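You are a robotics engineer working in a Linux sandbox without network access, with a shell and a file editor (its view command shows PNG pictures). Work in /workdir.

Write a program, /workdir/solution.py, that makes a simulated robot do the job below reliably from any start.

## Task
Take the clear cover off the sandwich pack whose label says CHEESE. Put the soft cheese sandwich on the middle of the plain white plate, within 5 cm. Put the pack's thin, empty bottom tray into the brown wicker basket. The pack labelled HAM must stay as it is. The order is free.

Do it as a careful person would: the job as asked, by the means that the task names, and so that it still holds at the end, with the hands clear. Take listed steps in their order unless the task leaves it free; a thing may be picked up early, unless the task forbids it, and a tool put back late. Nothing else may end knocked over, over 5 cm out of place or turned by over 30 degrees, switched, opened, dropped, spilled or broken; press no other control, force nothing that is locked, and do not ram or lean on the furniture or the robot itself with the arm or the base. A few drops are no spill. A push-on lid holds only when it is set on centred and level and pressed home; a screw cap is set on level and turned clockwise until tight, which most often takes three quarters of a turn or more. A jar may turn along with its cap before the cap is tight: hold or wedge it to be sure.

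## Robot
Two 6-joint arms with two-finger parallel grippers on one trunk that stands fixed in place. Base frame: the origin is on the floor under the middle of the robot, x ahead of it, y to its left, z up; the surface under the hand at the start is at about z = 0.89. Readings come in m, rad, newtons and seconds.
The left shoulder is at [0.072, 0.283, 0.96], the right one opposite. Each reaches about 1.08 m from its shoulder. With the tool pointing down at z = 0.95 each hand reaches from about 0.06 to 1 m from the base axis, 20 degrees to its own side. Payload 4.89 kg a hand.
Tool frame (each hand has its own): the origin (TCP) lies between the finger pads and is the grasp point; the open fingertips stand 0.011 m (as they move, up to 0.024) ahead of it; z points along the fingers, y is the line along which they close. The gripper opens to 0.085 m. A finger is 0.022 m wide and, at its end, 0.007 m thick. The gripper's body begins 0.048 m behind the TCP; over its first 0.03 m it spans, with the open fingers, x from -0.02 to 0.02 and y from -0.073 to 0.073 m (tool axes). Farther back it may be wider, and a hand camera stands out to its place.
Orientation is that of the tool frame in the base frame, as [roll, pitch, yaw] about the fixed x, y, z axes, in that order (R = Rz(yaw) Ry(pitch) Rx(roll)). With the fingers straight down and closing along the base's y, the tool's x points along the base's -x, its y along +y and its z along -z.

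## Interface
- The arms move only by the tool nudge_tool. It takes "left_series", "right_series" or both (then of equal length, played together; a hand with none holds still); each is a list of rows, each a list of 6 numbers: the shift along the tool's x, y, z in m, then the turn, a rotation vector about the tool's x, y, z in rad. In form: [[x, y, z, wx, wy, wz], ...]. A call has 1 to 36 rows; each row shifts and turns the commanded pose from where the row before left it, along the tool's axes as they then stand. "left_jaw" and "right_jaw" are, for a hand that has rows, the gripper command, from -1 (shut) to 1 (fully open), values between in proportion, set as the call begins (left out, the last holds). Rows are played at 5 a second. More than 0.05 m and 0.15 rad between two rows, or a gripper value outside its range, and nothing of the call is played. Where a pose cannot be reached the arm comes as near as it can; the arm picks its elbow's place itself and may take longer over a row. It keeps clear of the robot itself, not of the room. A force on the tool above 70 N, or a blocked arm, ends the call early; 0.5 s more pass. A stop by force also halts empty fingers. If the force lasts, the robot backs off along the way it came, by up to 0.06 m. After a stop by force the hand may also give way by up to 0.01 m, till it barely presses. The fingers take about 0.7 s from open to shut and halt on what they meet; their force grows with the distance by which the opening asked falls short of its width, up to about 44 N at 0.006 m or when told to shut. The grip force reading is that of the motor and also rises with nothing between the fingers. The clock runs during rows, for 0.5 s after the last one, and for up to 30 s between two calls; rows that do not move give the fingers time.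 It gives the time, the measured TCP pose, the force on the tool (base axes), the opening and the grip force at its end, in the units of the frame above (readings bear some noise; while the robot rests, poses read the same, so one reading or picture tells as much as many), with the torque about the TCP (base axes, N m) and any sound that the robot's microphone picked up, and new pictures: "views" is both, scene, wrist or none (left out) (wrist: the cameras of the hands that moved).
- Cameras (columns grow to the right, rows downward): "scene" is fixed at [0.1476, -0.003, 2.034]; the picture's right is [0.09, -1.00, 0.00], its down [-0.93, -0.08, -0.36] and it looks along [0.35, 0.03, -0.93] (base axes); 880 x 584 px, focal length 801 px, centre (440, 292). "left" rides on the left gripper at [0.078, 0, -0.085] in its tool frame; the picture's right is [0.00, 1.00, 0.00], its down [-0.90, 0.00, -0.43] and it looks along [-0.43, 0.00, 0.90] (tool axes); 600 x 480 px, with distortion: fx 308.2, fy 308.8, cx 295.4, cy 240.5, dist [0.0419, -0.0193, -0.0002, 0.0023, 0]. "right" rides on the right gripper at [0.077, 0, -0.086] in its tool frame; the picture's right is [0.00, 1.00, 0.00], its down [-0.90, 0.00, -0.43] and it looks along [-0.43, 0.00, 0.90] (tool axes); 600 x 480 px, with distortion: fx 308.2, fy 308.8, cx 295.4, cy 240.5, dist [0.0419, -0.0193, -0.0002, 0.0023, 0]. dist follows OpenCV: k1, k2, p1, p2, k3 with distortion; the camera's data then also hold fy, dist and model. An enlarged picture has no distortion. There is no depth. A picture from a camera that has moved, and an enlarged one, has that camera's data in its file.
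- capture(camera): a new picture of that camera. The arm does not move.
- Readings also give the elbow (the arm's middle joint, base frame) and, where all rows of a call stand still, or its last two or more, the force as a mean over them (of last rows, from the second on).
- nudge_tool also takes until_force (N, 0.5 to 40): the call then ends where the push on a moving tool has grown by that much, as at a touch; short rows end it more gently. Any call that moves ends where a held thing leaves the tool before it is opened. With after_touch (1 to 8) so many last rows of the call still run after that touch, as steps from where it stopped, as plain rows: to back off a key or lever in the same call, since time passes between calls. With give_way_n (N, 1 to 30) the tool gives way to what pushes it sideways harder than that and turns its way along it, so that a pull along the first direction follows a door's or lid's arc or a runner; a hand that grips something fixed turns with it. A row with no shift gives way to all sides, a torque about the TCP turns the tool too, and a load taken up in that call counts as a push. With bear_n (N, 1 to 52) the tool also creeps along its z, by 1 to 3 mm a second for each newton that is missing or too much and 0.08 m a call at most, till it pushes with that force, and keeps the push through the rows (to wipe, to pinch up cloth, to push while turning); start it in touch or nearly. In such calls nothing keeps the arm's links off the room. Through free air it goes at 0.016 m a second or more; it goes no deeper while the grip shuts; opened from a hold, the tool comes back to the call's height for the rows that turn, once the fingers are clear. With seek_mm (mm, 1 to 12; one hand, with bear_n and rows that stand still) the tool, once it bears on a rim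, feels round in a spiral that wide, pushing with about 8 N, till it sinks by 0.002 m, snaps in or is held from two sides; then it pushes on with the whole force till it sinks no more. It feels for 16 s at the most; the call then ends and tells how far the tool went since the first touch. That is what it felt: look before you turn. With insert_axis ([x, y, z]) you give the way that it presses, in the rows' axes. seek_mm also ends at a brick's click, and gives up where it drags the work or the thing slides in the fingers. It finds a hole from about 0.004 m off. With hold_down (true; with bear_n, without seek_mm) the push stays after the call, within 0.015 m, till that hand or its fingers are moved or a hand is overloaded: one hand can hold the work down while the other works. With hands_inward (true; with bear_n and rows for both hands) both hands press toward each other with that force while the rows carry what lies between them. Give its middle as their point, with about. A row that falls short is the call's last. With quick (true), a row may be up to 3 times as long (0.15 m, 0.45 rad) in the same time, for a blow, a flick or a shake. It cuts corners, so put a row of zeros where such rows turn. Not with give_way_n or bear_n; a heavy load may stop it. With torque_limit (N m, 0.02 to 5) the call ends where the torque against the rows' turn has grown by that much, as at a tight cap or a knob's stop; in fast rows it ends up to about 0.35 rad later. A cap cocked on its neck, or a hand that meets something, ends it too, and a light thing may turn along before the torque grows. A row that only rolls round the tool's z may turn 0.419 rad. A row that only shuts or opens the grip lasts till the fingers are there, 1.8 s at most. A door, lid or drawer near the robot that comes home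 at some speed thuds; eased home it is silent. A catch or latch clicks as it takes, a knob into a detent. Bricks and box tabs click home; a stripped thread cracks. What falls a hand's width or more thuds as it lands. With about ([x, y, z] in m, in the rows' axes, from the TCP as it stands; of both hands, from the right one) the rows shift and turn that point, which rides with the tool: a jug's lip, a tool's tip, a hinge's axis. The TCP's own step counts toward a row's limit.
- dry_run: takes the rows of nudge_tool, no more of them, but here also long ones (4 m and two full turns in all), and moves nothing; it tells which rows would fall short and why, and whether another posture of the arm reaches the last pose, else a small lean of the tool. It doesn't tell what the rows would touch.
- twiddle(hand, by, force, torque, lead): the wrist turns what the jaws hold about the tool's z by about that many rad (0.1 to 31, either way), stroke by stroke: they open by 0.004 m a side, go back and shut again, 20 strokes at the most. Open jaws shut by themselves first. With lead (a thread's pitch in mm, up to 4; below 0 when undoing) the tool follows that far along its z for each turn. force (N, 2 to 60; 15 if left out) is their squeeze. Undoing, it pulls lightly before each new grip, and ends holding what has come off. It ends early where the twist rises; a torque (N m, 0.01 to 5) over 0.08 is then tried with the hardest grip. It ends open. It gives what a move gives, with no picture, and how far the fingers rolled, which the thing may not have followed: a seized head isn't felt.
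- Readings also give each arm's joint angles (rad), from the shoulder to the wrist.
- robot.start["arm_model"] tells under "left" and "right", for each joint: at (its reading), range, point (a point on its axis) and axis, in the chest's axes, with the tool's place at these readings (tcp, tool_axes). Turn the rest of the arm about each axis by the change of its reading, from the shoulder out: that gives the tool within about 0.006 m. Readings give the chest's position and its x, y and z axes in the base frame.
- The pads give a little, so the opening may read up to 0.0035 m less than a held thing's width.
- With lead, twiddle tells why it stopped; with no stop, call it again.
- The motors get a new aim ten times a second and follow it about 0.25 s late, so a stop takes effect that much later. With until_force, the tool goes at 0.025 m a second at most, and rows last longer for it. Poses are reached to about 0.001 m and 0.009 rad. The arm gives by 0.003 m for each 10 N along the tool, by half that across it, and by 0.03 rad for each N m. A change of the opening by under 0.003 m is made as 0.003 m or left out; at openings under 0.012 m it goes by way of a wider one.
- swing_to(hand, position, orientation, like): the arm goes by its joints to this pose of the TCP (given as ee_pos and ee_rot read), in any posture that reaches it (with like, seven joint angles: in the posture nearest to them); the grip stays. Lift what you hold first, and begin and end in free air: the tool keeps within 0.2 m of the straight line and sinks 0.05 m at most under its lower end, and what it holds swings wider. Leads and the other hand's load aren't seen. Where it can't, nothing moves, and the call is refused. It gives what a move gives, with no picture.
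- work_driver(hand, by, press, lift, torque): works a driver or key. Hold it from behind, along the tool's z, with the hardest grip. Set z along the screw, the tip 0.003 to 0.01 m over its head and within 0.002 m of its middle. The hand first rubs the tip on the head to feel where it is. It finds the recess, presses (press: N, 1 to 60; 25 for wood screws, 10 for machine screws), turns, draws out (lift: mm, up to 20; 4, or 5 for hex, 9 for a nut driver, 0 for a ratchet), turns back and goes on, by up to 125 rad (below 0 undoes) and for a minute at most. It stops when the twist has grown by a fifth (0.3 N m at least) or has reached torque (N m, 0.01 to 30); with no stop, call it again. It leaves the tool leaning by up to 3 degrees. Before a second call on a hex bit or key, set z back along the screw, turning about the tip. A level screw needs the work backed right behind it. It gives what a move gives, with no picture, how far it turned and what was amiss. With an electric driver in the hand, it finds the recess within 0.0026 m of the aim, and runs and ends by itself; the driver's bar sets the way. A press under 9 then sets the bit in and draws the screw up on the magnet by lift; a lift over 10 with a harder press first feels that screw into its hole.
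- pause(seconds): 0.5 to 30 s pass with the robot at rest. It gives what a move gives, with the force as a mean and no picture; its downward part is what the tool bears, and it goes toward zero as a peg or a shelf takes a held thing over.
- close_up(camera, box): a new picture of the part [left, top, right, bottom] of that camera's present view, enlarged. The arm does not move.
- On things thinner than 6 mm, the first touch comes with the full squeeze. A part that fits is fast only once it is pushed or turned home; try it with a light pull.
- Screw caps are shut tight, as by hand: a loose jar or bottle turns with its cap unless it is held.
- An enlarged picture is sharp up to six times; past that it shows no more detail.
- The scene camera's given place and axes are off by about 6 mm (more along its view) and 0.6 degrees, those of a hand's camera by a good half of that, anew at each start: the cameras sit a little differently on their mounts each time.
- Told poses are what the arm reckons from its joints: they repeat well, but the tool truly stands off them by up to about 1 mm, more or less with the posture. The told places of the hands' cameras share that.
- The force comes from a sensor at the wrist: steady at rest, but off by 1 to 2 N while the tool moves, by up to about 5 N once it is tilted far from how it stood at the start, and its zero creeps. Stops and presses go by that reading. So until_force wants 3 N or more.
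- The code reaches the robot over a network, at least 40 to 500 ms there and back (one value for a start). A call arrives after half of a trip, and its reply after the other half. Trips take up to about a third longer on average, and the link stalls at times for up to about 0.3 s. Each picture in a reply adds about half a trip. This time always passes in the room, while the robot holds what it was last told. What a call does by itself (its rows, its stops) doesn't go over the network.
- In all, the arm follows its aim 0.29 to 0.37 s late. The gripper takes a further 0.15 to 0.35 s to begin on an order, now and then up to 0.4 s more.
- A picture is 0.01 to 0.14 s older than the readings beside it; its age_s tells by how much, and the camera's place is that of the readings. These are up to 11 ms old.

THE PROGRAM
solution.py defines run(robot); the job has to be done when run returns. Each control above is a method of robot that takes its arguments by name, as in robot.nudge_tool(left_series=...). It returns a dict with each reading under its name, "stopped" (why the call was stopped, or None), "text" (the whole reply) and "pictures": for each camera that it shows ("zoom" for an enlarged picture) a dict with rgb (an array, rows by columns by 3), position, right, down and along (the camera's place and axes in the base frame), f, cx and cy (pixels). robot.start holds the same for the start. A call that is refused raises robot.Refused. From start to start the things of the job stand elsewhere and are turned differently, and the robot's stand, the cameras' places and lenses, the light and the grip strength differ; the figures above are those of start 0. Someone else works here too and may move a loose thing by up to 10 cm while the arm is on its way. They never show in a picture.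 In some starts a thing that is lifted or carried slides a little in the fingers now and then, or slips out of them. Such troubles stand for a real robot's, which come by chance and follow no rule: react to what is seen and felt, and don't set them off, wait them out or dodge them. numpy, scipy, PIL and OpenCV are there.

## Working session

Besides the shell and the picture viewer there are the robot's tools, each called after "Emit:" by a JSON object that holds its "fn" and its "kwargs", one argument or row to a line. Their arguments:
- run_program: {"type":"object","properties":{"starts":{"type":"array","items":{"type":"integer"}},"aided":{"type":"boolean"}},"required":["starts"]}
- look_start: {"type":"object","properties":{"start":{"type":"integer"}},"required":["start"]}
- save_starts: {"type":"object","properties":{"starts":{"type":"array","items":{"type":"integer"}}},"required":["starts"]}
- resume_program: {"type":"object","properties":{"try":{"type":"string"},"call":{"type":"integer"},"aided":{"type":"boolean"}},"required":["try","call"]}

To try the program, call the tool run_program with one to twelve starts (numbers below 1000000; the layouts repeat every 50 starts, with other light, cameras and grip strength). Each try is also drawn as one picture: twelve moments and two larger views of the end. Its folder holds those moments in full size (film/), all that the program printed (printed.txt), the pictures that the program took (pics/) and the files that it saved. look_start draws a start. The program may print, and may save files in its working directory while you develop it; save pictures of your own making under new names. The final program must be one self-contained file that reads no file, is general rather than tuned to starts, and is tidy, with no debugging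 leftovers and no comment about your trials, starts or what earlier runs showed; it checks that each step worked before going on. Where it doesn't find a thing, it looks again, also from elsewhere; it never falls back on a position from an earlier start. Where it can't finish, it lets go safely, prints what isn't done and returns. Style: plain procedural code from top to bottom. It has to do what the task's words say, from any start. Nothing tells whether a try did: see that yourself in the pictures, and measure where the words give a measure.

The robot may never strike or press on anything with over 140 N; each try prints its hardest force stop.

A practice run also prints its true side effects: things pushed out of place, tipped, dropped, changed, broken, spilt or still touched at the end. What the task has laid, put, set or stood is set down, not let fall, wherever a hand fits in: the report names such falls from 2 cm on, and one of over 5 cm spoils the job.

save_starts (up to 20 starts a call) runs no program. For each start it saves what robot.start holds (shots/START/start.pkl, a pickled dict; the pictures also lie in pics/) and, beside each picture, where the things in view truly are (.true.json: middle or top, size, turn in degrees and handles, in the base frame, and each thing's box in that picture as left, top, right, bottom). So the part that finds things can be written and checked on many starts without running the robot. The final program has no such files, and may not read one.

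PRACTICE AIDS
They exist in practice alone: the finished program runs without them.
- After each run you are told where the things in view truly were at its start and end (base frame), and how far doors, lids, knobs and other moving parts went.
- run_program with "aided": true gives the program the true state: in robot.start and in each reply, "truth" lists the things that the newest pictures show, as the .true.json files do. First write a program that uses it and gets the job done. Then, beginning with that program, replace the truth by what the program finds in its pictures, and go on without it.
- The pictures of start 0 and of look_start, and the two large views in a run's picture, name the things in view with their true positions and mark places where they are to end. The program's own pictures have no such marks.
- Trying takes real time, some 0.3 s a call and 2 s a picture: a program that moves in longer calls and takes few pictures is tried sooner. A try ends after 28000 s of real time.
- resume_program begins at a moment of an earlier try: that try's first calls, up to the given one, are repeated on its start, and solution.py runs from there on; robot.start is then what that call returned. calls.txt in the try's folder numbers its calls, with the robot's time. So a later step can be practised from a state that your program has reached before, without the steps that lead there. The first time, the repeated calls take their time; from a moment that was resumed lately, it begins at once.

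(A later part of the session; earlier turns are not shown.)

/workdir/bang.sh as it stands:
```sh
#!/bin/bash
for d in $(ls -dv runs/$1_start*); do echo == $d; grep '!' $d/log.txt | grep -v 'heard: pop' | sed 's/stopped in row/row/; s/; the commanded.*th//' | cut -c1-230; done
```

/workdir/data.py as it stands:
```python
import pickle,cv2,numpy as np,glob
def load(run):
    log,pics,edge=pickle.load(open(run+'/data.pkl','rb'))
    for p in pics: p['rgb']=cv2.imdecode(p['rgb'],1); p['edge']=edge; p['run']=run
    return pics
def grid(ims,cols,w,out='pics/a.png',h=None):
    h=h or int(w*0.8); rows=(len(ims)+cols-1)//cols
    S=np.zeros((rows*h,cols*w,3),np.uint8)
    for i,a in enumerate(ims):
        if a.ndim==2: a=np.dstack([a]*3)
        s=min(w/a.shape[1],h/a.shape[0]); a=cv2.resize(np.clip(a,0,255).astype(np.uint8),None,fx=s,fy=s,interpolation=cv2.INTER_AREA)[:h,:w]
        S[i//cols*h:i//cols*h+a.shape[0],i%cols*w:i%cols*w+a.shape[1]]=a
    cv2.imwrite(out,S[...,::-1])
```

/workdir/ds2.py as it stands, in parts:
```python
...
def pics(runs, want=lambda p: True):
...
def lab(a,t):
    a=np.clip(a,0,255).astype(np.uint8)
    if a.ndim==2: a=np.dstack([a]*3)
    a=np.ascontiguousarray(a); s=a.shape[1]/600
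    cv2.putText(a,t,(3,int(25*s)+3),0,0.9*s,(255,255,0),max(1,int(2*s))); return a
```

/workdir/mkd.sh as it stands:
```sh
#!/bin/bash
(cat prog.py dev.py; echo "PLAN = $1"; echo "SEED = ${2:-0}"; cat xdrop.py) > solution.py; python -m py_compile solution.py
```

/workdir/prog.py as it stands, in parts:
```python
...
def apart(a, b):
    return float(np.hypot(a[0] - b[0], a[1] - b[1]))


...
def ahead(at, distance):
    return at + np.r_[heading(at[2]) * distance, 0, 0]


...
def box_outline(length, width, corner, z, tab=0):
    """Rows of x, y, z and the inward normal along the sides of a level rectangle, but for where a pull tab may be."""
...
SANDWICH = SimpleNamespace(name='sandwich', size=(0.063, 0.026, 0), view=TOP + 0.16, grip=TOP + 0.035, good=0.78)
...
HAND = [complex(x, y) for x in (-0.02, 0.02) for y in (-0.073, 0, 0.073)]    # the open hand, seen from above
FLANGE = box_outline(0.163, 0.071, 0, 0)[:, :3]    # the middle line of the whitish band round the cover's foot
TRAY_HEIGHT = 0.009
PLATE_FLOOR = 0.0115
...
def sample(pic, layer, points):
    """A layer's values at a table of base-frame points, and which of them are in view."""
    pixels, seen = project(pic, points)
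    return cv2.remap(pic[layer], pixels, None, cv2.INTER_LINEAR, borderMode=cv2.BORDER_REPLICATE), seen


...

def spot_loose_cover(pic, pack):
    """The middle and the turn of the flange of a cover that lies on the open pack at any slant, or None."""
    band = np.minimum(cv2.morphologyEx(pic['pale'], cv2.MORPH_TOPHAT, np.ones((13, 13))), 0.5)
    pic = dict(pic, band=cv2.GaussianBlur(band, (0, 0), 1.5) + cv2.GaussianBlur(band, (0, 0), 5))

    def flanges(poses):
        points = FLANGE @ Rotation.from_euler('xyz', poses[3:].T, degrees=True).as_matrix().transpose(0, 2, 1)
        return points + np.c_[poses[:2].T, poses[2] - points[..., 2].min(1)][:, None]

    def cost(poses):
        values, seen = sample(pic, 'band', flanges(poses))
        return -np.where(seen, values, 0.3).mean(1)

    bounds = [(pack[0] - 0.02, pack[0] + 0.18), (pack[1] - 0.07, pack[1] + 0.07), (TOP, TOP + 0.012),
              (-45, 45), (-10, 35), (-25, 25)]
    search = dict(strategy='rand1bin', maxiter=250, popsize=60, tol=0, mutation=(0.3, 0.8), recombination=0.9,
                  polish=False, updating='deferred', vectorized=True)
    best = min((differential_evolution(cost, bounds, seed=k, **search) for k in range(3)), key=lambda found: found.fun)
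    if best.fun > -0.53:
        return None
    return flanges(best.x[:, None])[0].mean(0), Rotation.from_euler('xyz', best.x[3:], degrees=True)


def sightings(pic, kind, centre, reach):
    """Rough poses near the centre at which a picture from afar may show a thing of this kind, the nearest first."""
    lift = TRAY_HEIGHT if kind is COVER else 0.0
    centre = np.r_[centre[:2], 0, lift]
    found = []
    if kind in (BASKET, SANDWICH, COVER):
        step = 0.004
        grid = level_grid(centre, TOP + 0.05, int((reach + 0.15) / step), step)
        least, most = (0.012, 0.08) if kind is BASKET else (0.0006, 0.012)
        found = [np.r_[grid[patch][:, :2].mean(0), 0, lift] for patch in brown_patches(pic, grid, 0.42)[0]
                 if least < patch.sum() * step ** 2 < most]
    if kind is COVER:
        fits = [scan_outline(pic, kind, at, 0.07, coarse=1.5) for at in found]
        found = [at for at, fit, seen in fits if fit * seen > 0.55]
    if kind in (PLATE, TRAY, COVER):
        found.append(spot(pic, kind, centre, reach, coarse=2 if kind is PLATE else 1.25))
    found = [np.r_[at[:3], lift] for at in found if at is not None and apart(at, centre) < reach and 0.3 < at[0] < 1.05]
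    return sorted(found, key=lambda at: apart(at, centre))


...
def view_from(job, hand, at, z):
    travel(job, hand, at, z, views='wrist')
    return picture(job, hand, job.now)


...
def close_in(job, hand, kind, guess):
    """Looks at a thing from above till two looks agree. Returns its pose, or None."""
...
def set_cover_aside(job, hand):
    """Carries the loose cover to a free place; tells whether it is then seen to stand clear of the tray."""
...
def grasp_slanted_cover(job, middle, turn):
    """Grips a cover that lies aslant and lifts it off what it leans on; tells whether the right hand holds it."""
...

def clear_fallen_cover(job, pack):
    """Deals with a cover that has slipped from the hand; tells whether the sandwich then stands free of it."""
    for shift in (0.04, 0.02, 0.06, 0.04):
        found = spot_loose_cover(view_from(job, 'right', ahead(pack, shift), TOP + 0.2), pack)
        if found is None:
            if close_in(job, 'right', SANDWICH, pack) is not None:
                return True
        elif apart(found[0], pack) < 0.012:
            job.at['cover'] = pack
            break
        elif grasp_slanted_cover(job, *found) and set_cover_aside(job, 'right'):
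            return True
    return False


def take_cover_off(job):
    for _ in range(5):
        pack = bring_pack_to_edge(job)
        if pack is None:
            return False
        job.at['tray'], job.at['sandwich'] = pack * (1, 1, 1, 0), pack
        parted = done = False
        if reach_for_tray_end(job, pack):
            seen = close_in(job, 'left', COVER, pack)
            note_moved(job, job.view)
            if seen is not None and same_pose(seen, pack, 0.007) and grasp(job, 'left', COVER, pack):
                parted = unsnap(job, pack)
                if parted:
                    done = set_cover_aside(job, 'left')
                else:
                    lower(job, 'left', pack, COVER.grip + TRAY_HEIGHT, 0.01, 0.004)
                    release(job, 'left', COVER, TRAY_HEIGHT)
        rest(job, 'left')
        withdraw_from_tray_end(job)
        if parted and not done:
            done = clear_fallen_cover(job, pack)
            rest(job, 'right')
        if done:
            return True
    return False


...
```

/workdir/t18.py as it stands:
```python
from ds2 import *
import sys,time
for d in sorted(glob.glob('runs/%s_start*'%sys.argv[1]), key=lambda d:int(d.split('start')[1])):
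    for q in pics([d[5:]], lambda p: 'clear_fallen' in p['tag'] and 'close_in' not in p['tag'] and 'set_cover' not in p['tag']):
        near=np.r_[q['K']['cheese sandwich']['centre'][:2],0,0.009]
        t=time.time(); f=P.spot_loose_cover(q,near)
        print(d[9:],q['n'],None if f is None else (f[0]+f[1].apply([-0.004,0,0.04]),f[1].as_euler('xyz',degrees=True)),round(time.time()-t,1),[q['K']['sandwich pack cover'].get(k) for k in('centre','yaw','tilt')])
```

View /workdir/pics/b.png

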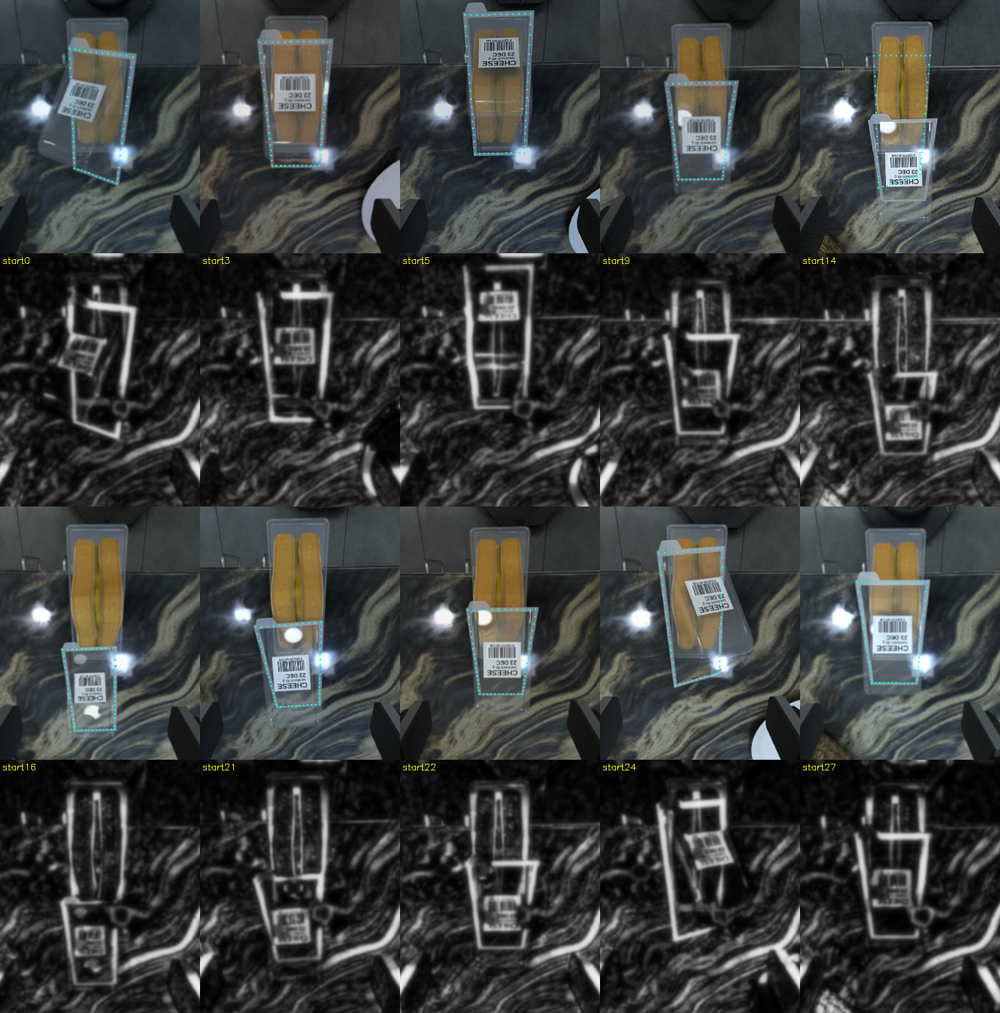

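```bash
cd /workdir; cat > t20.py <<'EOF'
from ds2 import *
import sys,time
from scipy.optimize import differential_evolution
from scipy.spatial.transform import Rotation
from multiprocessing import Pool
TOP=P.TOP
FL=P.FLANGE
SIDES=np.array([np.isclose(FL[:,k],s*np.abs(FL[:,k]).max()) for k in (0,1) for s in (-1,1)],float); SIDES/=SIDES.sum(1,keepdims=True)
def flange(p):
    pts=FL@Rotation.from_euler('xyz',p[3:].T,degrees=True).as_matrix().transpose(0,2,1)
    return pts+np.c_[p[:2].T,p[2]-pts[...,2].min(1)][:,None]
def askew(pic,near,seed,pw):
    band=np.minimum(cv2.morphologyEx(pic['pale'],cv2.MORPH_TOPHAT,np.ones((13,13))),0.5)
    pic=dict(pic,band=(cv2.GaussianBlur(band,(0,0),1.5)+cv2.GaussianBlur(band,(0,0),5)))
    def cost(p):
        v,seen=P.sample(pic,'band',flange(p)); return -((np.where(seen,v,0.25)@SIDES.T)**pw).mean(1)**(1/pw)
    b=[(near[0]-0.08,near[0]+0.08),(near[1]-0.08,near[1]+0.08),(TOP,TOP+0.012),(-45,45),(-10,35),(-25,25)]
    r=differential_evolution(cost,b,popsize=60,maxiter=250,tol=0,vectorized=True,updating='deferred',polish=False,seed=seed,strategy='rand1bin',recombination=0.9,mutation=(0.3,0.8))
    return r.x,-r.fun
Q=[]
for d in sorted(glob.glob('runs/044_start*')):
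    ns=[int(l.split()[0]) for l in open(d+'/log.txt') if 'DROP take' in l]
    Q+=[(d[5:],q) for q in list(pics([d[5:]], lambda p: ns[0]<p['n']<ns[0]+8 and p['cam']=='left'))[:1]]
for d in sorted(glob.glob('runs/045_start*')):
    Q+=[(d[5:],q) for q in pics([d[5:]], lambda p: 'clear_fallen' in p['tag'])]
def go(i):
    d,q=Q[i]; T=np.array(q['K']['sandwich pack cover']['centre']); out=d.ljust(12)
    for pw in (1,0.3):
        for seed in range(3):
            x,f=askew(q,T+[0.02,0,0],seed,pw); c=flange(x[:,None])[0].mean(0)+Rotation.from_euler('xyz',x[3:],degrees=True).apply([-0.004,0,0.04])
            out+=' %.2f/%3.0f'%(f,1000*np.linalg.norm(c-T))
        out+=' |'
    return out
cv2.setNumThreads(1)
with Pool(4) as p: print('\n'.join(p.map(go,range(len(Q)))))
EOF
OMP_NUM_THREADS=1 timeout 500 python t20.py
```

```text
044_start0   0.61/  3 0.61/  3 0.61/  3 | 0.60/  3 0.60/  3 0.60/  3 |
044_start12  0.65/  3 0.65/  3 0.65/  3 | 0.65/  3 0.65/  3 0.65/  3 |
044_start14  0.64/  4 0.64/  4 0.64/  4 | 0.64/  4 0.64/  4 0.64/  4 |
044_start15  0.62/  4 0.62/  4 0.62/  4 | 0.62/  4 0.62/  4 0.62/  4 |
044_start16  0.50/ 59 0.50/ 59 0.50/ 59 | 0.48/ 58 0.61/  2 0.48/ 58 |
044_start17  0.63/  3 0.63/  3 0.63/  3 | 0.54/ 54 0.62/  3 0.62/  3 |
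044_start21  0.59/  4 0.59/  4 0.59/  4 | 0.59/  4 0.59/  4 0.59/  4 |
044_start3   0.61/  3 0.61/  3 0.61/  3 | 0.61/  3 0.61/  3 0.61/  3 |
044_start5   0.49/ 39 0.49/ 39 0.49/ 39 | 0.48/ 39 0.48/ 39 0.48/ 39 |
044_start9   0.65/  4 0.65/  4 0.65/  4 | 0.65/  4 0.65/  4 0.65/  4 |
045_start0   0.65/  3 0.65/  3 0.65/  3 | 0.65/  3 0.65/  3 0.65/  3 |
045_start14  0.55/  0 0.55/  0 0.55/  1 | 0.50/ 68 0.50/ 68 0.55/  1 |
045_start16  0.49/  2 0.49/  2 0.49/  2 | 0.48/  2 0.48/  2 0.48/  2 |
045_start21  0.53/  1 0.53/  1 0.53/  1 | 0.52/  1 0.52/  1 0.52/  1 |
045_start22  0.60/  1 0.60/  1 0.60/  1 | 0.60/  1 0.60/  1 0.60/  1 |
045_start24  0.63/  3 0.63/  3 0.63/  3 | 0.63/  3 0.63/  3 0.63/  2 |
045_start27  0.60/  1 0.60/  1 0.60/  1 | 0.59/  1 0.59/  1 0.59/  1 |
045_start3   0.62/  3 0.62/  3 0.62/  3 | 0.62/  3 0.62/  3 0.62/  3 |
045_start5   0.55/  4 0.55/  4 0.55/  4 | 0.55/  3 0.55/  4 0.55/  3 |
045_start9   0.60/  1 0.60/  1 0.60/  1 | 0.60/  1 0.60/  1 0.60/  1 |
```

```bash
cd /workdir; python - <<'EOF'
s = open('prog.py').read()
old = s[s.index("def spot_loose_cover(pic, pack):"):s.index("def sightings(pic")]
new = '''def fit_loose_cover(pic, pack):
    """The middle and the turn of the flange of a cover that lies on the open pack at any slant, and how well it fits."""
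    band = np.minimum(cv2.morphologyEx(pic['pale'], cv2.MORPH_TOPHAT, np.ones((13, 13))), 0.5)
    pic = dict(pic, band=cv2.GaussianBlur(band, (0, 0), 1.5) + cv2.GaussianBlur(band, (0, 0), 5))

    def flanges(poses):
        points = FLANGE @ Rotation.from_euler('xyz', poses[3:].T, degrees=True).as_matrix().transpose(0, 2, 1)
        return points + np.c_[poses[:2].T, poses[2] - points[..., 2].min(1)][:, None]

    def cost(poses):
        values, seen = sample(pic, 'band', flanges(poses))
        return -np.where(seen, values, 0.25).mean(1)

    bounds = [(pack[0] - 0.02, pack[0] + 0.18), (pack[1] - 0.07, pack[1] + 0.07), (TOP, TOP + 0.012),
              (-45, 45), (-10, 35), (-25, 25)]
    search = dict(strategy='rand1bin', maxiter=250, popsize=60, tol=0, mutation=(0.3, 0.8), recombination=0.9,
                  polish=False, updating='deferred', vectorized=True)
    best = min((differential_evolution(cost, bounds, seed=k, **search) for k in range(3)), key=lambda found: found.fun)
    return flanges(best.x[:, None])[0].mean(0), Rotation.from_euler('xyz', best.x[3:], degrees=True), -best.fun


'''
s = s.replace(old, new)
s = s.replace('''FLANGE = box_outline(0.163, 0.071, 0, 0)[:, :3]    # the middle line of the whitish band round the cover's foot
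''', '''FLANGE = np.array([point for side in (-1, 1) for share in np.linspace(-1, 1, 15)    # the band round the cover's foot
                   for point in ((0.0815 * share, 0.0355 * side, 0), (0.0815 * side, 0.0355 * share, 0))])
''')
old = s[s.index("def clear_fallen_cover(job, pack):"):s.index("def take_cover_off(job):")]
new = '''def clear_fallen_cover(job, pack):
    """Deals with a cover that has slipped from the hand; tells whether the sandwich then stands free of it."""
    guess = ahead(pack, 0.07)
    for _ in range(6):
        middle, turn, fit = fit_loose_cover(view_from(job, 'right', guess, TOP + 0.19), pack)
        sure = fit > 0.53 and apart(middle, guess) < 0.015
        guess = np.r_[middle[:2], 0, 0]
        if sure and apart(middle, pack) < 0.012:
            job.at['cover'] = pack
            return False
        if sure and grasp_slanted_cover(job, middle, turn) and set_cover_aside(job, 'right'):
            return True
    return close_in(job, 'right', SANDWICH, pack) is not None


'''
s = s.replace(old, new)
open('prog.py', 'w').write(s)
EOF
sed -i 's/spot_loose_cover/fit_loose_cover/' dev.py t18.py; sed -i "s/f\[1\].as_euler('xyz',degrees=True))/f[1].as_euler('xyz',degrees=True),round(f[2],2))/" t18.py; python t18.py 045 | cut -c1-200; ./mkd.sh "dict(set_cover_aside=[(0.12,0.6)], put_sandwich_on_plate=[(-0.04,0.05)])" 1
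```

```text
start0 53 (array([ 0.4218, -0.0665,  0.956 ]), array([26.1118, 10.3326, -1.6482]), np.float64(0.65)) 4.2 [[0.421, -0.068, 0.96], -98.0, 29]
start3 52 (array([ 0.4634, -0.0528,  0.9493]), array([-0.2725, 12.6209, -0.0292]), np.float64(0.63)) 4.6 [[0.464, -0.052, 0.952], -90.0, 13]
start5 51 (array([ 0.4847, -0.0987,  0.9398]), array([-1.0271,  1.3812,  0.9851]), np.float64(0.56)) 3.9 [[0.481, -0.1, 0.94], -90.0, 0]
start9 55 (array([ 0.4998, -0.1508,  0.9593]), array([ 0.1854, 22.0485,  0.4837]), np.float64(0.59)) 4.4 [[0.5, -0.15, 0.96], -90.0, 22]
start14 54 (array([ 0.4616, -0.0751,  0.9567]), array([-31.646 ,   1.4   ,  -1.0317]), np.float64(0.51)) 4.5 [[0.538, -0.094, 0.96], -89.0, 22]
start16 51 (array([ 0.5754, -0.0563,  0.9414]), array([0.1161, 7.8609, 2.6546]), np.float64(0.49)) 3.6 [[0.576, -0.055, 0.94], -87.0, 7]
start21 57 (array([ 0.5705, -0.1026,  0.9677]), array([-0.3047, 30.1308,  3.5002]), np.float64(0.47)) 4.3 [[0.593, -0.102, 0.959], -86.0, 21]
start22 53 (array([ 0.5202, -0.0967,  0.9622]), array([ 0.0023, 24.801 ,  0.1946]), np.float64(0.59)) 4.6 [[0.52, -0.098, 0.962], -90.0, 24]
start24 53 (array([ 0.4632, -0.0851,  0.9575]), array([-24.0426,   7.7044,   2.5654]), np.float64(0.64)) 3.9 [[0.462, -0.086, 0.958], -84.0, 25]
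start27 55 (array([ 0.4443, -0.0519,  0.9588]), array([ 0.0055, 21.6849, -0.0965]), np.float64(0.59)) 4.2 [[0.444, -0.053, 0.959], -91.0, 21]
```

```bash
cd /workdir; python - <<'EOF'
s = open('prog.py').read()
old = s[s.index("    bounds = [(pack[0] - 0.02"):s.index("    return flanges(best.x")]
new = '''    def search(x):
        bounds = [(x - 0.03, x + 0.03), (pack[1] - 0.07, pack[1] + 0.07), (TOP, TOP + 0.012),
                  (-45, 45), (-10, 35), (-25, 25)]
        return differential_evolution(cost, bounds, strategy='rand1bin', maxiter=200, popsize=50, tol=0, seed=0,
                                      mutation=(0.3, 0.8), recombination=0.9, polish=False, updating='deferred',
                                      vectorized=True)

    best = min((search(pack[0] + shift) for shift in (0.01, 0.055, 0.1, 0.145)), key=lambda found: found.fun)
'''
s = s.replace(old, new)
open('prog.py', 'w').write(s)
EOF
python t18.py 045 | cut -c1-200; ./mkd.sh "dict(set_cover_aside=[(0.12,0.6)], put_sandwich_on_plate=[(-0.04,0.05)])" 1
```

```text
start0 53 (array([ 0.4217, -0.0665,  0.956 ]), array([26.1096, 10.3001, -1.6815]), np.float64(0.65)) 4.0 [[0.421, -0.068, 0.96], -98.0, 29]
start3 52 (array([ 0.4635, -0.0528,  0.9493]), array([-0.2403, 12.6394,  0.0027]), np.float64(0.63)) 3.0 [[0.464, -0.052, 0.952], -90.0, 13]
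start5 51 (array([ 0.4847, -0.0987,  0.9397]), array([-0.9706,  1.316 ,  1.0084]), np.float64(0.56)) 3.6 [[0.481, -0.1, 0.94], -90.0, 0]
start9 55 (array([ 0.4998, -0.1508,  0.9593]), array([ 0.1813, 22.0708,  0.4834]), np.float64(0.59)) 4.1 [[0.5, -0.15, 0.96], -90.0, 22]
start14 54 (array([ 0.5381, -0.0944,  0.9596]), array([-0.0101, 22.4306,  1.4135]), np.float64(0.54)) 3.2 [[0.538, -0.094, 0.96], -89.0, 22]
start16 51 (array([ 0.5754, -0.0562,  0.9414]), array([0.0514, 7.8994, 2.6232]), np.float64(0.49)) 3.6 [[0.576, -0.055, 0.94], -87.0, 7]
start21 57 (array([ 0.5936, -0.1016,  0.9591]), array([ 0.0004, 21.9999,  3.7013]), np.float64(0.51)) 4.1 [[0.593, -0.102, 0.959], -86.0, 21]
start22 53 (array([ 0.5202, -0.0967,  0.9622]), array([-0.0008, 24.8019,  0.1839]), np.float64(0.59)) 3.7 [[0.52, -0.098, 0.962], -90.0, 24]
start24 53 (array([ 0.4632, -0.0852,  0.9575]), array([-23.9866,   7.7284,   2.59  ]), np.float64(0.64)) 3.5 [[0.462, -0.086, 0.958], -84.0, 25]
start27 55 (array([ 0.4443, -0.0519,  0.9588]), array([ 0.0097, 21.6871, -0.0984]), np.float64(0.59)) 4.1 [[0.444, -0.053, 0.959], -91.0, 21]
```

Emit:
{"fn": "run_program", "kwargs": {
  "starts": [0,3,5,9,14,16,21,24],
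  "aided": true
}}

```text
start 0: the program ran to its end; ended at 257 s after 112 calls; force stops 0; side effects: none; picture: runs/046_start0/film.png
truly, at the start (base frame, m): sandwich pack middle [0.57, -0.05, 0.894], turned -90.0 degrees; cheese sandwich middle [0.569, -0.051, 0.915]; side plate middle [0.449, 0.275, 0.9], turned 121.0 degrees; wicker basket middle [0.713, -0.303, 0.939], turned -23.0 degrees; sandwich pack cover middle [0.566, -0.05, 0.939], turned -90.0 degrees; sandwich pack cover middle [0.706, 0.535, 0.939], turned -96.0 degrees; ham sandwich middle [0.71, 0.535, 0.916]
truly, at the end (base frame, m): sandwich pack middle [0.713, -0.303, 0.9], turned -112.0 degrees; cheese sandwich middle [0.451, 0.272, 0.918]; side plate middle [0.449, 0.275, 0.9], turned 121.0 degrees; wicker basket middle [0.713, -0.303, 0.939], turned -23.0 degrees; fork middle [0.527, -0.691, 0.907], turned -37.0 degrees; fork middle [0.508, -0.715, 0.903], turned -34.0 degrees; spotted plate middle [0.5, -0.75, 0.899], turned -90.0 degrees; sandwich pack cover middle [0.706, 0.535, 0.939], turned -96.0 degrees; ham sandwich middle [0.71, 0.535, 0.916]; microwave door middle [0.675, -0.752, 1.043], turned to 0.0 degrees (shut 0.0, open 98.0); mug middle [0.67, 0.665, 0.937], turned -140.0 degrees; sandwich pack middle [0.71, 0.535, 0.894], turned -96.0 degrees
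truly, parts that move: microwave door turns from 0 (shut) to 98 (open) degrees: 0 at the start, 0 to 0 on the way, 0 at the end; top drawer slides from 0 (shut) to 380 (open) mm: 0 at the start, 0 to 0 on the way, 0 at the end
The job is done.

start 3: the program ran to its end; ended at 275 s after 109 calls; force stops 0; side effects: none; picture: runs/046_start3/film.png
truly, at the start (base frame, m): sandwich pack middle [0.62, -0.05, 0.894], turned -90.0 degrees; cheese sandwich middle [0.619, -0.051, 0.915]; side plate middle [0.601, 0.15, 0.9], turned -100.0 degrees; wicker basket middle [0.617, -0.365, 0.939], turned 55.0 degrees; sandwich pack cover middle [0.616, -0.05, 0.939], turned -90.0 degrees
truly, at the end (base frame, m): sandwich pack middle [0.655, -0.294, 0.9], turned -35.0 degrees; cheese sandwich middle [0.605, 0.15, 0.918]; side plate middle [0.601, 0.15, 0.9], turned -100.0 degrees; wicker basket middle [0.654, -0.295, 0.939], turned 55.0 degrees; fork middle [0.577, -0.691, 0.907], turned -37.0 degrees; fork middle [0.558, -0.715, 0.903], turned -34.0 degrees; spotted plate middle [0.55, -0.75, 0.899], turned -90.0 degrees; sandwich pack cover middle [0.756, 0.535, 0.939], turned -96.0 degrees; ham sandwich middle [0.76, 0.535, 0.916]
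truly, parts that move: microwave door turns from 0 (shut) to 98 (open) degrees: 0 at the start, 0 to 0 on the way, 0 at the end
The job is done.

start 5: the program ran to its end; ended at 297 s after 115 calls; force stops 0; side effects: none; picture: runs/046_start5/film.png
truly, at the start (base frame, m): sandwich pack middle [0.67, -0.1, 0.894], turned -90.0 degrees; cheese sandwich middle [0.669, -0.1, 0.915]; side plate middle [0.694, 0.113, 0.9], turned -29.0 degrees; wicker basket middle [0.687, -0.413, 0.939], turned -159.0 degrees; sandwich pack cover middle [0.666, -0.1, 0.939], turned -90.0 degrees
truly, at the end (base frame, m): sandwich pack middle [0.686, -0.412, 0.9], turned -69.0 degrees; cheese sandwich middle [0.697, 0.111, 0.918]; side plate middle [0.694, 0.113, 0.9], turned -29.0 degrees; wicker basket middle [0.687, -0.413, 0.939], turned -159.0 degrees; fork middle [0.627, -0.741, 0.907], turned -37.0 degrees; fork middle [0.609, -0.765, 0.903], turned -34.0 degrees
truly, parts that move: microwave door turns from 0 (shut) to 98 (open) degrees: 0 at the start, 0 to 0 on the way, 0 at the end
The job is done.

start 9: the program ran to its end; ended at 324 s after 127 calls; force stops 0; side effects: none; picture: runs/046_start9/film.png
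truly, at the start (base frame, m): sandwich pack middle [0.62, -0.15, 0.894], turned -90.0 degrees; cheese sandwich middle [0.619, -0.151, 0.915]; side plate middle [0.723, 0.174, 0.9], turned 169.0 degrees; wicker basket middle [0.799, -0.409, 0.939], turned 56.0 degrees; sandwich pack cover middle [0.616, -0.15, 0.939], turned -90.0 degrees
truly, at the end (base frame, m): sandwich pack middle [0.799, -0.406, 0.9], turned -33.0 degrees; cheese sandwich middle [0.727, 0.173, 0.918]; side plate middle [0.723, 0.174, 0.9], turned 169.0 degrees; wicker basket middle [0.799, -0.409, 0.939], turned 56.0 degrees; mug middle [0.72, 0.565, 0.937], turned -140.0 degrees; sandwich pack cover middle [0.756, 0.435, 0.939], turned -96.0 degrees; fork middle [0.577, -0.791, 0.907], turned -37.0 degrees; ham sandwich middle [0.76, 0.435, 0.916]
truly, parts that move: microwave door turns from 0 (shut) to 98 (open) degrees: 0 at the start, 0 to 0 on the way, 0 at the end; top drawer slides from 0 (shut) to 380 (open) mm: 0 at the start, 0 to 0 on the way, 0 at the end
The job is done.

start 14: the program ran to its end; ended at 255 s after 123 calls; force stops 0; side effects: none; picture: runs/046_start14/film.png
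truly, at the start (base frame, m): sandwich pack middle [0.62, -0.1, 0.894], turned -90.0 degrees; cheese sandwich middle [0.619, -0.101, 0.915]; side plate middle [0.542, 0.393, 0.9], turned -4.0 degrees; wicker basket middle [0.726, -0.341, 0.939], turned 124.0 degrees; sandwich pack cover middle [0.616, -0.1, 0.939], turned -90.0 degrees
truly, at the end (base frame, m): sandwich pack middle [0.725, -0.344, 0.9], turned -146.0 degrees; cheese sandwich middle [0.544, 0.39, 0.918]; side plate middle [0.542, 0.393, 0.9], turned -4.0 degrees; wicker basket middle [0.726, -0.341, 0.939], turned 124.0 degrees; fork middle [0.577, -0.741, 0.907], turned -37.0 degrees; fork middle [0.558, -0.765, 0.903], turned -34.0 degrees; mug middle [0.72, 0.615, 0.937], turned -140.0 degrees; sandwich pack cover middle [0.756, 0.485, 0.939], turned -96.0 degrees; spotted plate middle [0.55, -0.8, 0.899], turned -90.0 degrees; ham sandwich middle [0.76, 0.485, 0.916]
truly, parts that move: top drawer slides from 0 (shut) to 380 (open) mm: 0 at the start, 0 to 0 on the way, 0 at the end; toaster browning dial turns from 0 (shut) to 250 (open) degrees: 100 at the start, 100 to 100 on the way, 100 at the end
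The job is done.

start 16: the program ran to its end; ended at 264 s after 105 calls; force stops 0; side effects: none; picture: runs/046_start16/film.png
truly, at the start (base frame, m): sandwich pack middle [0.62, -0.05, 0.894], turned -90.0 degrees; cheese sandwich middle [0.619, -0.051, 0.915]; side plate middle [0.521, 0.247, 0.9], turned -54.0 degrees; wicker basket middle [0.763, -0.271, 0.939], turned 22.0 degrees; sandwich pack cover middle [0.616, -0.05, 0.939], turned -90.0 degrees
truly, at the end (base frame, m): sandwich pack middle [0.435, -0.049, 0.894], turned -90.0 degrees; cheese sandwich middle [0.494, 0.098, 0.916]; side plate middle [0.521, 0.247, 0.9], turned -54.0 degrees; wicker basket middle [0.763, -0.271, 0.939], turned 22.0 degrees; fork middle [0.577, -0.691, 0.907], turned -37.0 degrees; fork middle [0.558, -0.715, 0.903], turned -34.0 degrees; spotted plate middle [0.55, -0.75, 0.899], turned -90.0 degrees; sandwich pack cover middle [0.756, 0.535, 0.939], turned -96.0 degrees; ham sandwich middle [0.76, 0.535, 0.916]
The sandwich is nowhere to be seen.
Not done: put the sandwich on the plate; put the tray into the basket.

start 21: the program ran to its end; ended at 298 s after 113 calls; force stops 0; side effects: none; picture: runs/046_start21/film.png
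truly, at the start (base frame, m): sandwich pack middle [0.67, -0.1, 0.894], turned -90.0 degrees; cheese sandwich middle [0.669, -0.1, 0.915]; side plate middle [0.677, 0.187, 0.9], turned -70.0 degrees; wicker basket middle [0.647, -0.387, 0.939], turned -113.0 degrees; sandwich pack cover middle [0.666, -0.1, 0.939], turned -90.0 degrees
truly, at the end (base frame, m): sandwich pack middle [0.648, -0.384, 0.9], turned -23.0 degrees; cheese sandwich middle [0.681, 0.186, 0.918]; side plate middle [0.677, 0.187, 0.9], turned -71.0 degrees; wicker basket middle [0.647, -0.387, 0.939], turned -113.0 degrees; fork middle [0.627, -0.741, 0.907], turned -37.0 degrees; fork middle [0.609, -0.765, 0.903], turned -34.0 degrees
truly, parts that move: microwave door turns from 0 (shut) to 98 (open) degrees: 0 at the start, 0 to 0 on the way, 0 at the end
The job is done.

start 24: the program ran to its end; ended at 266 s after 111 calls; force stops 0; side effects: none; picture: runs/046_start24/film.png
truly, at the start (base frame, m): sandwich pack middle [0.62, -0.1, 0.894], turned -90.0 degrees; cheese sandwich middle [0.619, -0.1, 0.915]; side plate middle [0.672, 0.093, 0.9], turned -129.0 degrees; wicker basket middle [0.911, -0.37, 0.939], turned -61.0 degrees; sandwich pack cover middle [0.616, -0.1, 0.939], turned -90.0 degrees
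truly, at the end (base frame, m): sandwich pack middle [0.911, -0.372, 0.9], turned -151.0 degrees; cheese sandwich middle [0.677, 0.094, 0.918]; side plate middle [0.672, 0.093, 0.9], turned -129.0 degrees; wicker basket middle [0.911, -0.37, 0.939], turned -61.0 degrees; fork middle [0.577, -0.741, 0.907], turned -37.0 degrees; fork middle [0.559, -0.765, 0.903], turned -34.0 degrees; mug middle [0.72, 0.615, 0.937], turned -140.0 degrees; sandwich pack cover middle [0.756, 0.485, 0.939], turned -96.0 degrees; spotted plate middle [0.55, -0.8, 0.899], turned -90.0 degrees; ham sandwich middle [0.76, 0.485, 0.916]
The job is done.
```

```bash
cd /workdir; ./bang.sh 046 | cut -c1-210 | grep -v "pop\b" | head -70; echo; awk '/DROP put_sand/{f=1} f' runs/046_start16/log.txt | grep -v "^ *[0-9]* *[0-9.]* \. " | cut -c1-170 | head -30
```

```text
== runs/046_start0
 42   98.9 ! DROP set_cover_aside 0.277 [ 0.4141 -0.0498  0.4818  1.024 ] [('cheese sandwich', [0.388, -0.051, 0.915], None, None), ('sandwich pack cover', [0.424, -0.049, 0.953], -89.0, 16)]
 47  106.5 ! close_in cover None 
 47  106.5 ! set_cover_aside  False 
 76  181.7 ! DROP put_sandwich_on_plate -0.034 [0.4369 0.2107 0.7204 0.961 ] [('cheese sandwich', [0.445, 0.244, 0.921], None, None), ('side plate', [0.449, 0.275, 0.9], 121.0, 0)]
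== runs/046_start3
  9   28.2 ! MOVED wicker basket [0.617, -0.365, 0.939] 55.0 [0.654, -0.295, 0.939] 55.0
 41  108.0 ! DROP set_cover_aside 0.259 [ 0.4546 -0.05   -0.2831  1.024 ] [('cheese sandwich', [0.433, -0.051, 0.915], None, None), ('sandwich pack cover', [0.455, -0.047, 0.948], -86.0, 11)]
 74  193.5 ! DROP put_sandwich_on_plate -0.028 [ 0.5421  0.1129 -1.0577  0.961 ] [('cheese sandwich', [0.571, 0.132, 0.922], None, None), ('side plate', [0.601, 0.15, 0.9], -100.0, 0)]
== runs/046_start5
 42  115.0 ! DROP set_cover_aside 0.565 [ 0.6006 -0.0974  0.4479  1.024 ] [('cheese sandwich', [0.483, -0.1, 0.915], None, None), ('sandwich pack cover', [0.613, -0.099, 0.947], -86.0, 12)]
 79  210.4 ! DROP put_sandwich_on_plate 0.03 [0.5815 0.0486 0.3158 0.961 ] [('cheese sandwich', [0.616, 0.068, 0.931], None, None), ('side plate', [0.694, 0.113, 0.9], -29.0, 0)]
 92  237.2 ! set_jaws<squeeze_gently<grasp<put_sandwich_on_plate L [0.6135, 0.0726, 0.9369] 0.0471 2.8 R [0.3801, -0.4787, 1.1514] 0.0851 0.1 row 2 (left hand): the held thing left the toole 
== runs/046_start9
 43  110.6 ! DROP set_cover_aside 0.211 [ 0.4382 -0.1495  0.1044  1.024 ] [('cheese sandwich', [0.434, -0.15, 0.915], None, None), ('sandwich pack cover', [0.441, -0.148, 0.94], -85.0, 2)]
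 53  141.6 ! clear_fallen_cover  False 
 90  238.4 ! DROP put_sandwich_on_plate -0.029 [0.6715 0.1267 3.3518 0.961 ] [('cheese sandwich', [0.696, 0.15, 0.922], None, None), ('side plate', [0.723, 0.174, 0.9], 169.0, 0)]
== runs/046_start14
 51  109.2 ! DROP set_cover_aside 0.46 [ 0.5167 -0.1004 -0.0169  1.024 ] [('cheese sandwich', [0.427, -0.101, 0.915], None, None), ('sandwich pack cover', [0.539, -0.109, 0.957], -91.0, 19)]
 87  186.7 ! DROP put_sandwich_on_plate -0.006 [0.5213 0.3037 1.1825 0.961 ] [('cheese sandwich', [0.53, 0.339, 0.926], None, None)]
== runs/046_start16
 42  115.8 ! DROP set_cover_aside 0.55 [ 0.5443 -0.051  -0.2521  1.024 ] [('cheese sandwich', [0.434, -0.05, 0.915], None, None), ('sandwich pack cover', [0.565, -0.055, 0.947], -90.0, 11)]
 46  123.0 ! close_in cover None 
 46  123.0 ! set_cover_aside  False 
 75  205.7 ! DROP put_sandwich_on_plate 0.044 [0.4799 0.11   0.7816 0.961 ] [('cheese sandwich', [0.491, 0.148, 0.93], None, None), ('side plate', [0.521, 0.247, 0.9], -54.0, 0)]
 81  217.4 ! close_in sandwich None 
 85  224.2 ! close_in sandwich None 
 88  231.9 ! close_in sandwich None 
 91  236.6 ! close_in sandwich None 
 94  242.9 ! close_in sandwich None 
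 97  247.4 ! close_in sandwich None 
 99  251.3 ! close_in sandwich None 
103  259.1 ! close_in sandwich None 
== runs/046_start21
 43  118.6 ! DROP set_cover_aside 0.269 [ 0.5062 -0.0997 -0.1935  1.024 ] [('cheese sandwich', [0.483, -0.1, 0.915], None, None), ('sandwich pack cover', [0.506, -0.099, 0.949], -89.0, 9)]
 78  213.1 ! DROP put_sandwich_on_plate -0.012 [0.6208 0.1224 0.7491 0.961 ] [('cheese sandwich', [0.646, 0.15, 0.924], None, None), ('side plate', [0.677, 0.187, 0.9], -71.0, 0)]
== runs/046_start24
 43  108.0 ! DROP set_cover_aside 0.565 [ 0.5499 -0.1017  0.1204  1.024 ] [('cheese sandwich', [0.434, -0.101, 0.915], None, None), ('sandwich pack cover', [0.571, -0.123, 0.944], -82.0, 11)]
 76  187.8 ! DROP put_sandwich_on_plate -0.011 [ 0.5904  0.0631 -0.0588  0.961 ] [('cheese sandwich', [0.623, 0.074, 0.925], None, None), ('side plate', [0.672, 0.093, 0.9], -129.0, 0)]

 75  205.7 ! DROP put_sandwich_on_plate 0.044 [0.4799 0.11   0.7816 0.961 ] [('cheese sandwich', [0.491, 0.148, 0.93], None, None), ('side plate', [0.521, 0.247, 0.9], -5
 79  213.4 - scan_outline plate [ 0.5221  0.2467  0.     -0.0001] 0.99 1.0 err 1.1 -0.3 0.0
 79  213.4 - close_in plate [ 0.5221  0.2467  0.     -0.0001] err 1.1 -0.3 0.0
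 80  215.6 - fit_sandwich sandwich [0.4912 0.1487 1.1226 0.0115] 0.0 err 5.0 49.2 -2.0
 81  217.4 - fit_sandwich sandwich [0.4912 0.1487 1.1226 0.0115] 0.0 err 5.0 49.2 -2.0
 81  217.4 ! close_in sandwich None 
 84  222.3 - fit_sandwich sandwich [ 0.4623  0.0667 -0.      0.    ] 0.0 err -23.9 -32.8 -3.1
 85  224.2 - fit_sandwich sandwich [ 0.4623  0.0667 -0.      0.    ] 0.0 err -23.9 -32.8 -3.1
 85  224.2 ! close_in sandwich None 
 87  230.0 - fit_sandwich sandwich [0.4812 0.1377 0.     0.    ] 0.0 err -5.1 38.2 -3.1
 88  231.9 - fit_sandwich sandwich [0.4812 0.1377 0.     0.    ] 0.0 err -5.1 38.2 -3.1
 88  231.9 ! close_in sandwich None 
 90  234.7 - fit_sandwich sandwich [ 0.4632  0.0665 -0.      0.    ] 0.0 err -23.1 -33.0 -3.1
 91  236.6 - fit_sandwich sandwich [ 0.4632  0.0665 -0.      0.    ] 0.0 err -23.1 -33.0 -3.1
 91  236.6 ! close_in sandwich None 
 93  241.0 - fit_sandwich sandwich [0.4516 0.0801 0.     0.    ] 0.0 err -34.7 -19.4 -3.1
 94  242.9 - fit_sandwich sandwich [0.4516 0.0801 0.     0.    ] 0.0 err -34.7 -19.4 -3.1
 94  242.9 ! close_in sandwich None 
 96  245.5 - fit_sandwich sandwich [ 0.4358  0.0857 -0.      0.    ] 0.0 err -50.5 -13.8 -3.1
 97  247.4 - fit_sandwich sandwich [0.4358 0.0857 0.     0.    ] 0.0 err -50.5 -13.8 -3.1
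 97  247.4 ! close_in sandwich None 
 98  249.4 - fit_sandwich sandwich [ 0.4979  0.0494 -0.      0.    ] 0.0 err 11.7 -50.1 -3.1
 99  251.3 - fit_sandwich sandwich [ 0.4979  0.0494 -0.      0.    ] 0.0 err 11.7 -50.1 -3.1
 99  251.3 ! close_in sandwich None 
102  257.2 - fit_sandwich sandwich [ 0.4642  0.0664 -0.      0.    ] 0.0 err -22.0 -33.1 -3.1
103  259.1 - fit_sandwich sandwich [0.4642 0.0664 0.     0.    ] 0.0 err -22.0 -33.1 -3.1
103  259.1 ! close_in sandwich None 
```

```bash
cd /workdir; cat > t21.py <<'EOF'
from ds2 import *
from PIL import Image
ims=[]
for q in pics(['046_start16'], lambda p: p['n'] in (79,80,84,87)):
    ims.append(np.vstack([lab(q['rgb'],str(q['n'])),lab(np.clip(q['brown'],0,1)*255,'brown')]))
    print(q['n'],q['K']['cheese sandwich'], q['brown'].max())
Image.fromarray(np.hstack(ims)).resize((1600,640)).save('pics/a.png')
EOF
python t21.py | cut -c1-250
```

```text
79 {'name': 'cheese sandwich', 'centre': [0.494, 0.098, 0.916], 'corners': [[0.517, 0.067, 0.932], [0.558, 0.121, 0.903], [0.428, 0.114, 0.93], [0.442, 0.096, 0.93]], 'top_z': 0.943} 1.256333
80 {'name': 'cheese sandwich', 'centre': [0.494, 0.098, 0.916], 'corners': [[0.517, 0.067, 0.932], [0.558, 0.121, 0.903], [0.428, 0.114, 0.93], [0.442, 0.096, 0.93]], 'top_z': 0.943} 1.1793562
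84 {'name': 'cheese sandwich', 'centre': [0.494, 0.098, 0.916], 'corners': [[0.517, 0.067, 0.932], [0.558, 0.121, 0.903], [0.428, 0.114, 0.93], [0.442, 0.096, 0.93]], 'top_z': 0.943} 1.2193495
87 {'name': 'cheese sandwich', 'centre': [0.494, 0.098, 0.916], 'corners': [[0.517, 0.067, 0.932], [0.558, 0.121, 0.903], [0.428, 0.114, 0.93], [0.442, 0.096, 0.93]], 'top_z': 0.943} 1.2491254
```

View /workdir/pics/a.png

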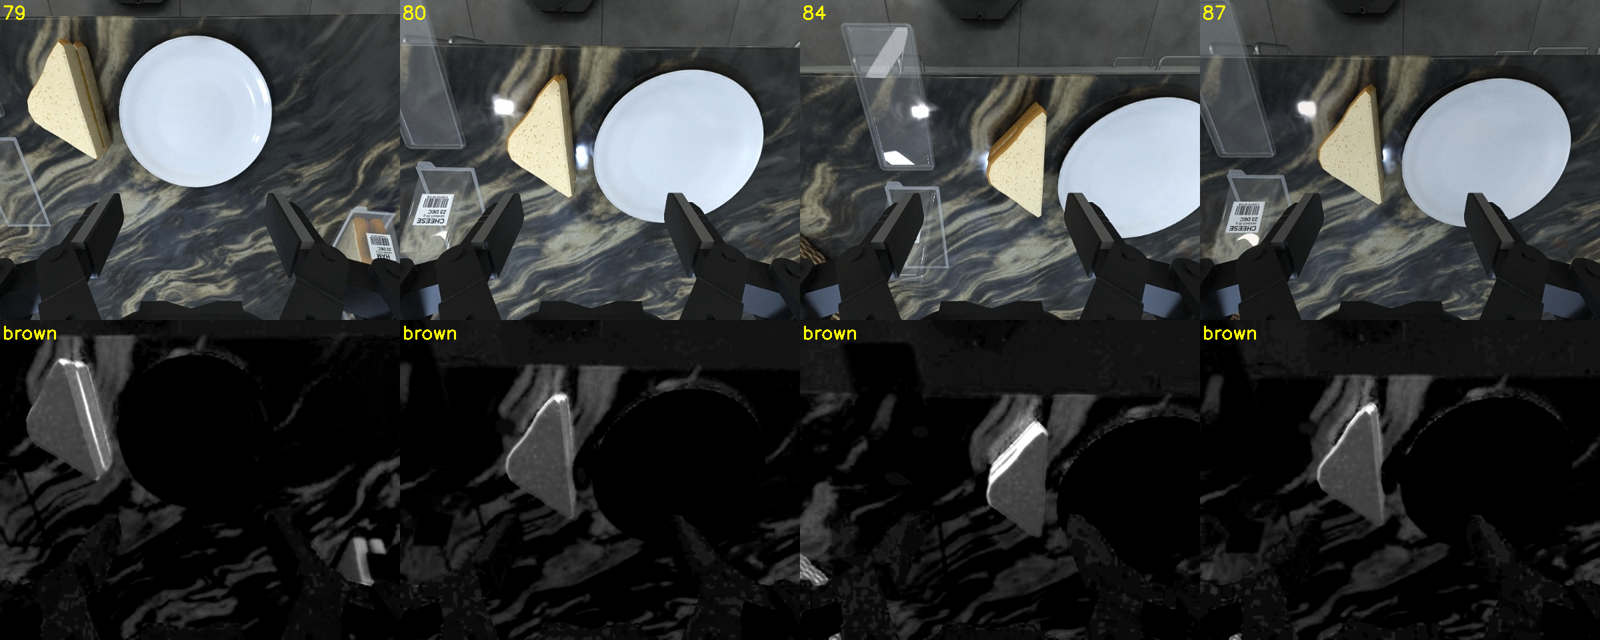

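```bash
cd /workdir; ls runs | cut -d_ -f1 | uniq -c | awk '{printf "%s:%s ",$2,$1}'; echo; for f in runs/*/log.txt; do if ! grep -q DROP $f; then grep -H "left the tool" $f | sed 's/ L \[.*row/ row/' | cut -c1-170; fi; done | head -40
```

```text
002:1 004:1 005:1 006:1 007:1 008:1 009:6 010:4 011:1 012:1 013:1 014:1 015:1 016:1 017:1 018:1 019:1 020:3 021:2 022:1 023:1 024:1 025:1 026:1 027:8 028:6 029:4 030:12 031:1 032:1 033:1 034:1 035:1 036:12 037:12 038:12 039:1 040:4 041:1 042:6 043:8 044:10 045:10 046:8 
runs/029_start1/log.txt: 71  162.1 ! move<carry<put_tray_in_basket row 19 (right hand): the held thing left the tool; the commanded pose is now th
runs/029_start1/log.txt: 83  186.9 ! move<carry<put_tray_in_basket row 15 (right hand): the held thing left the tool; the commanded pose is now th
runs/029_start1/log.txt: 95  218.8 ! move<lower<lower_tray_into_basket<put_tray_in_basket row 17 (right hand): the held thing left the tool; the commanded pose is now th
runs/029_start2/log.txt: 74  165.7 ! move<lower<lower_tray_into_basket<put_tray_in_basket row 15 (right hand): the held thing left the tool; the commanded pose is now th
runs/030_start10/log.txt: 71  164.5 ! move<carry<put_tray_in_basket row 13 (right hand): the held thing left the tool; the commanded pose is now th heard: thud
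runs/030_start10/log.txt: 87  202.5 ! move<lower<lower_tray_into_basket<put_tray_in_basket row 10 (right hand): the held thing left the tool; the commanded pose is now th
runs/030_start13/log.txt: 70  192.8 ! move<carry<put_tray_in_basket row 14 (right hand): the held thing left the tool; the commanded pose is now th heard: thud
runs/030_start20/log.txt: 70  193.1 ! move<carry<put_tray_in_basket row 25 (right hand): the held thing left the tool; the commanded pose is now th heard: thud
runs/031_start11/log.txt:  3  179.9 ! move<carry row 16 (right hand): the held thing left the tool; the commanded pose is now th
runs/036_start19/log.txt: 71  184.6 ! move<carry<put_tray_in_basket row 20 (right hand): the held thing left the tool; the commanded pose is now th
runs/036_start22/log.txt: 70  188.6 ! move<carry<put_tray_in_basket row 15 (right hand): the held thing left the tool; the commanded pose is now th heard: thud
runs/037_start24/log.txt: 71  181.3 ! move<carry<put_tray_in_basket row 10 (right hand): the held thing left the tool; the commanded pose is now th
runs/037_start24/log.txt: 81  203.6 ! move<carry<put_tray_in_basket row 11 (right hand): the held thing left the tool; the commanded pose is now th heard: thud
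runs/037_start28/log.txt: 71  172.2 ! move<carry<put_tray_in_basket row 7 (right hand): the held thing left the tool; the commanded pose is now the
runs/037_start28/log.txt: 81  193.9 ! move<carry<put_tray_in_basket row 10 (right hand): the held thing left the tool; the commanded pose is now th heard: thud
runs/038_start52/log.txt: 70  189.3 ! move<carry<put_tray_in_basket row 9 (right hand): the held thing left the tool; the commanded pose is now the
runs/038_start60/log.txt: 71  176.7 ! move<carry<put_tray_in_basket row 18 (right hand): the held thing left the tool; the commanded pose is now th
```

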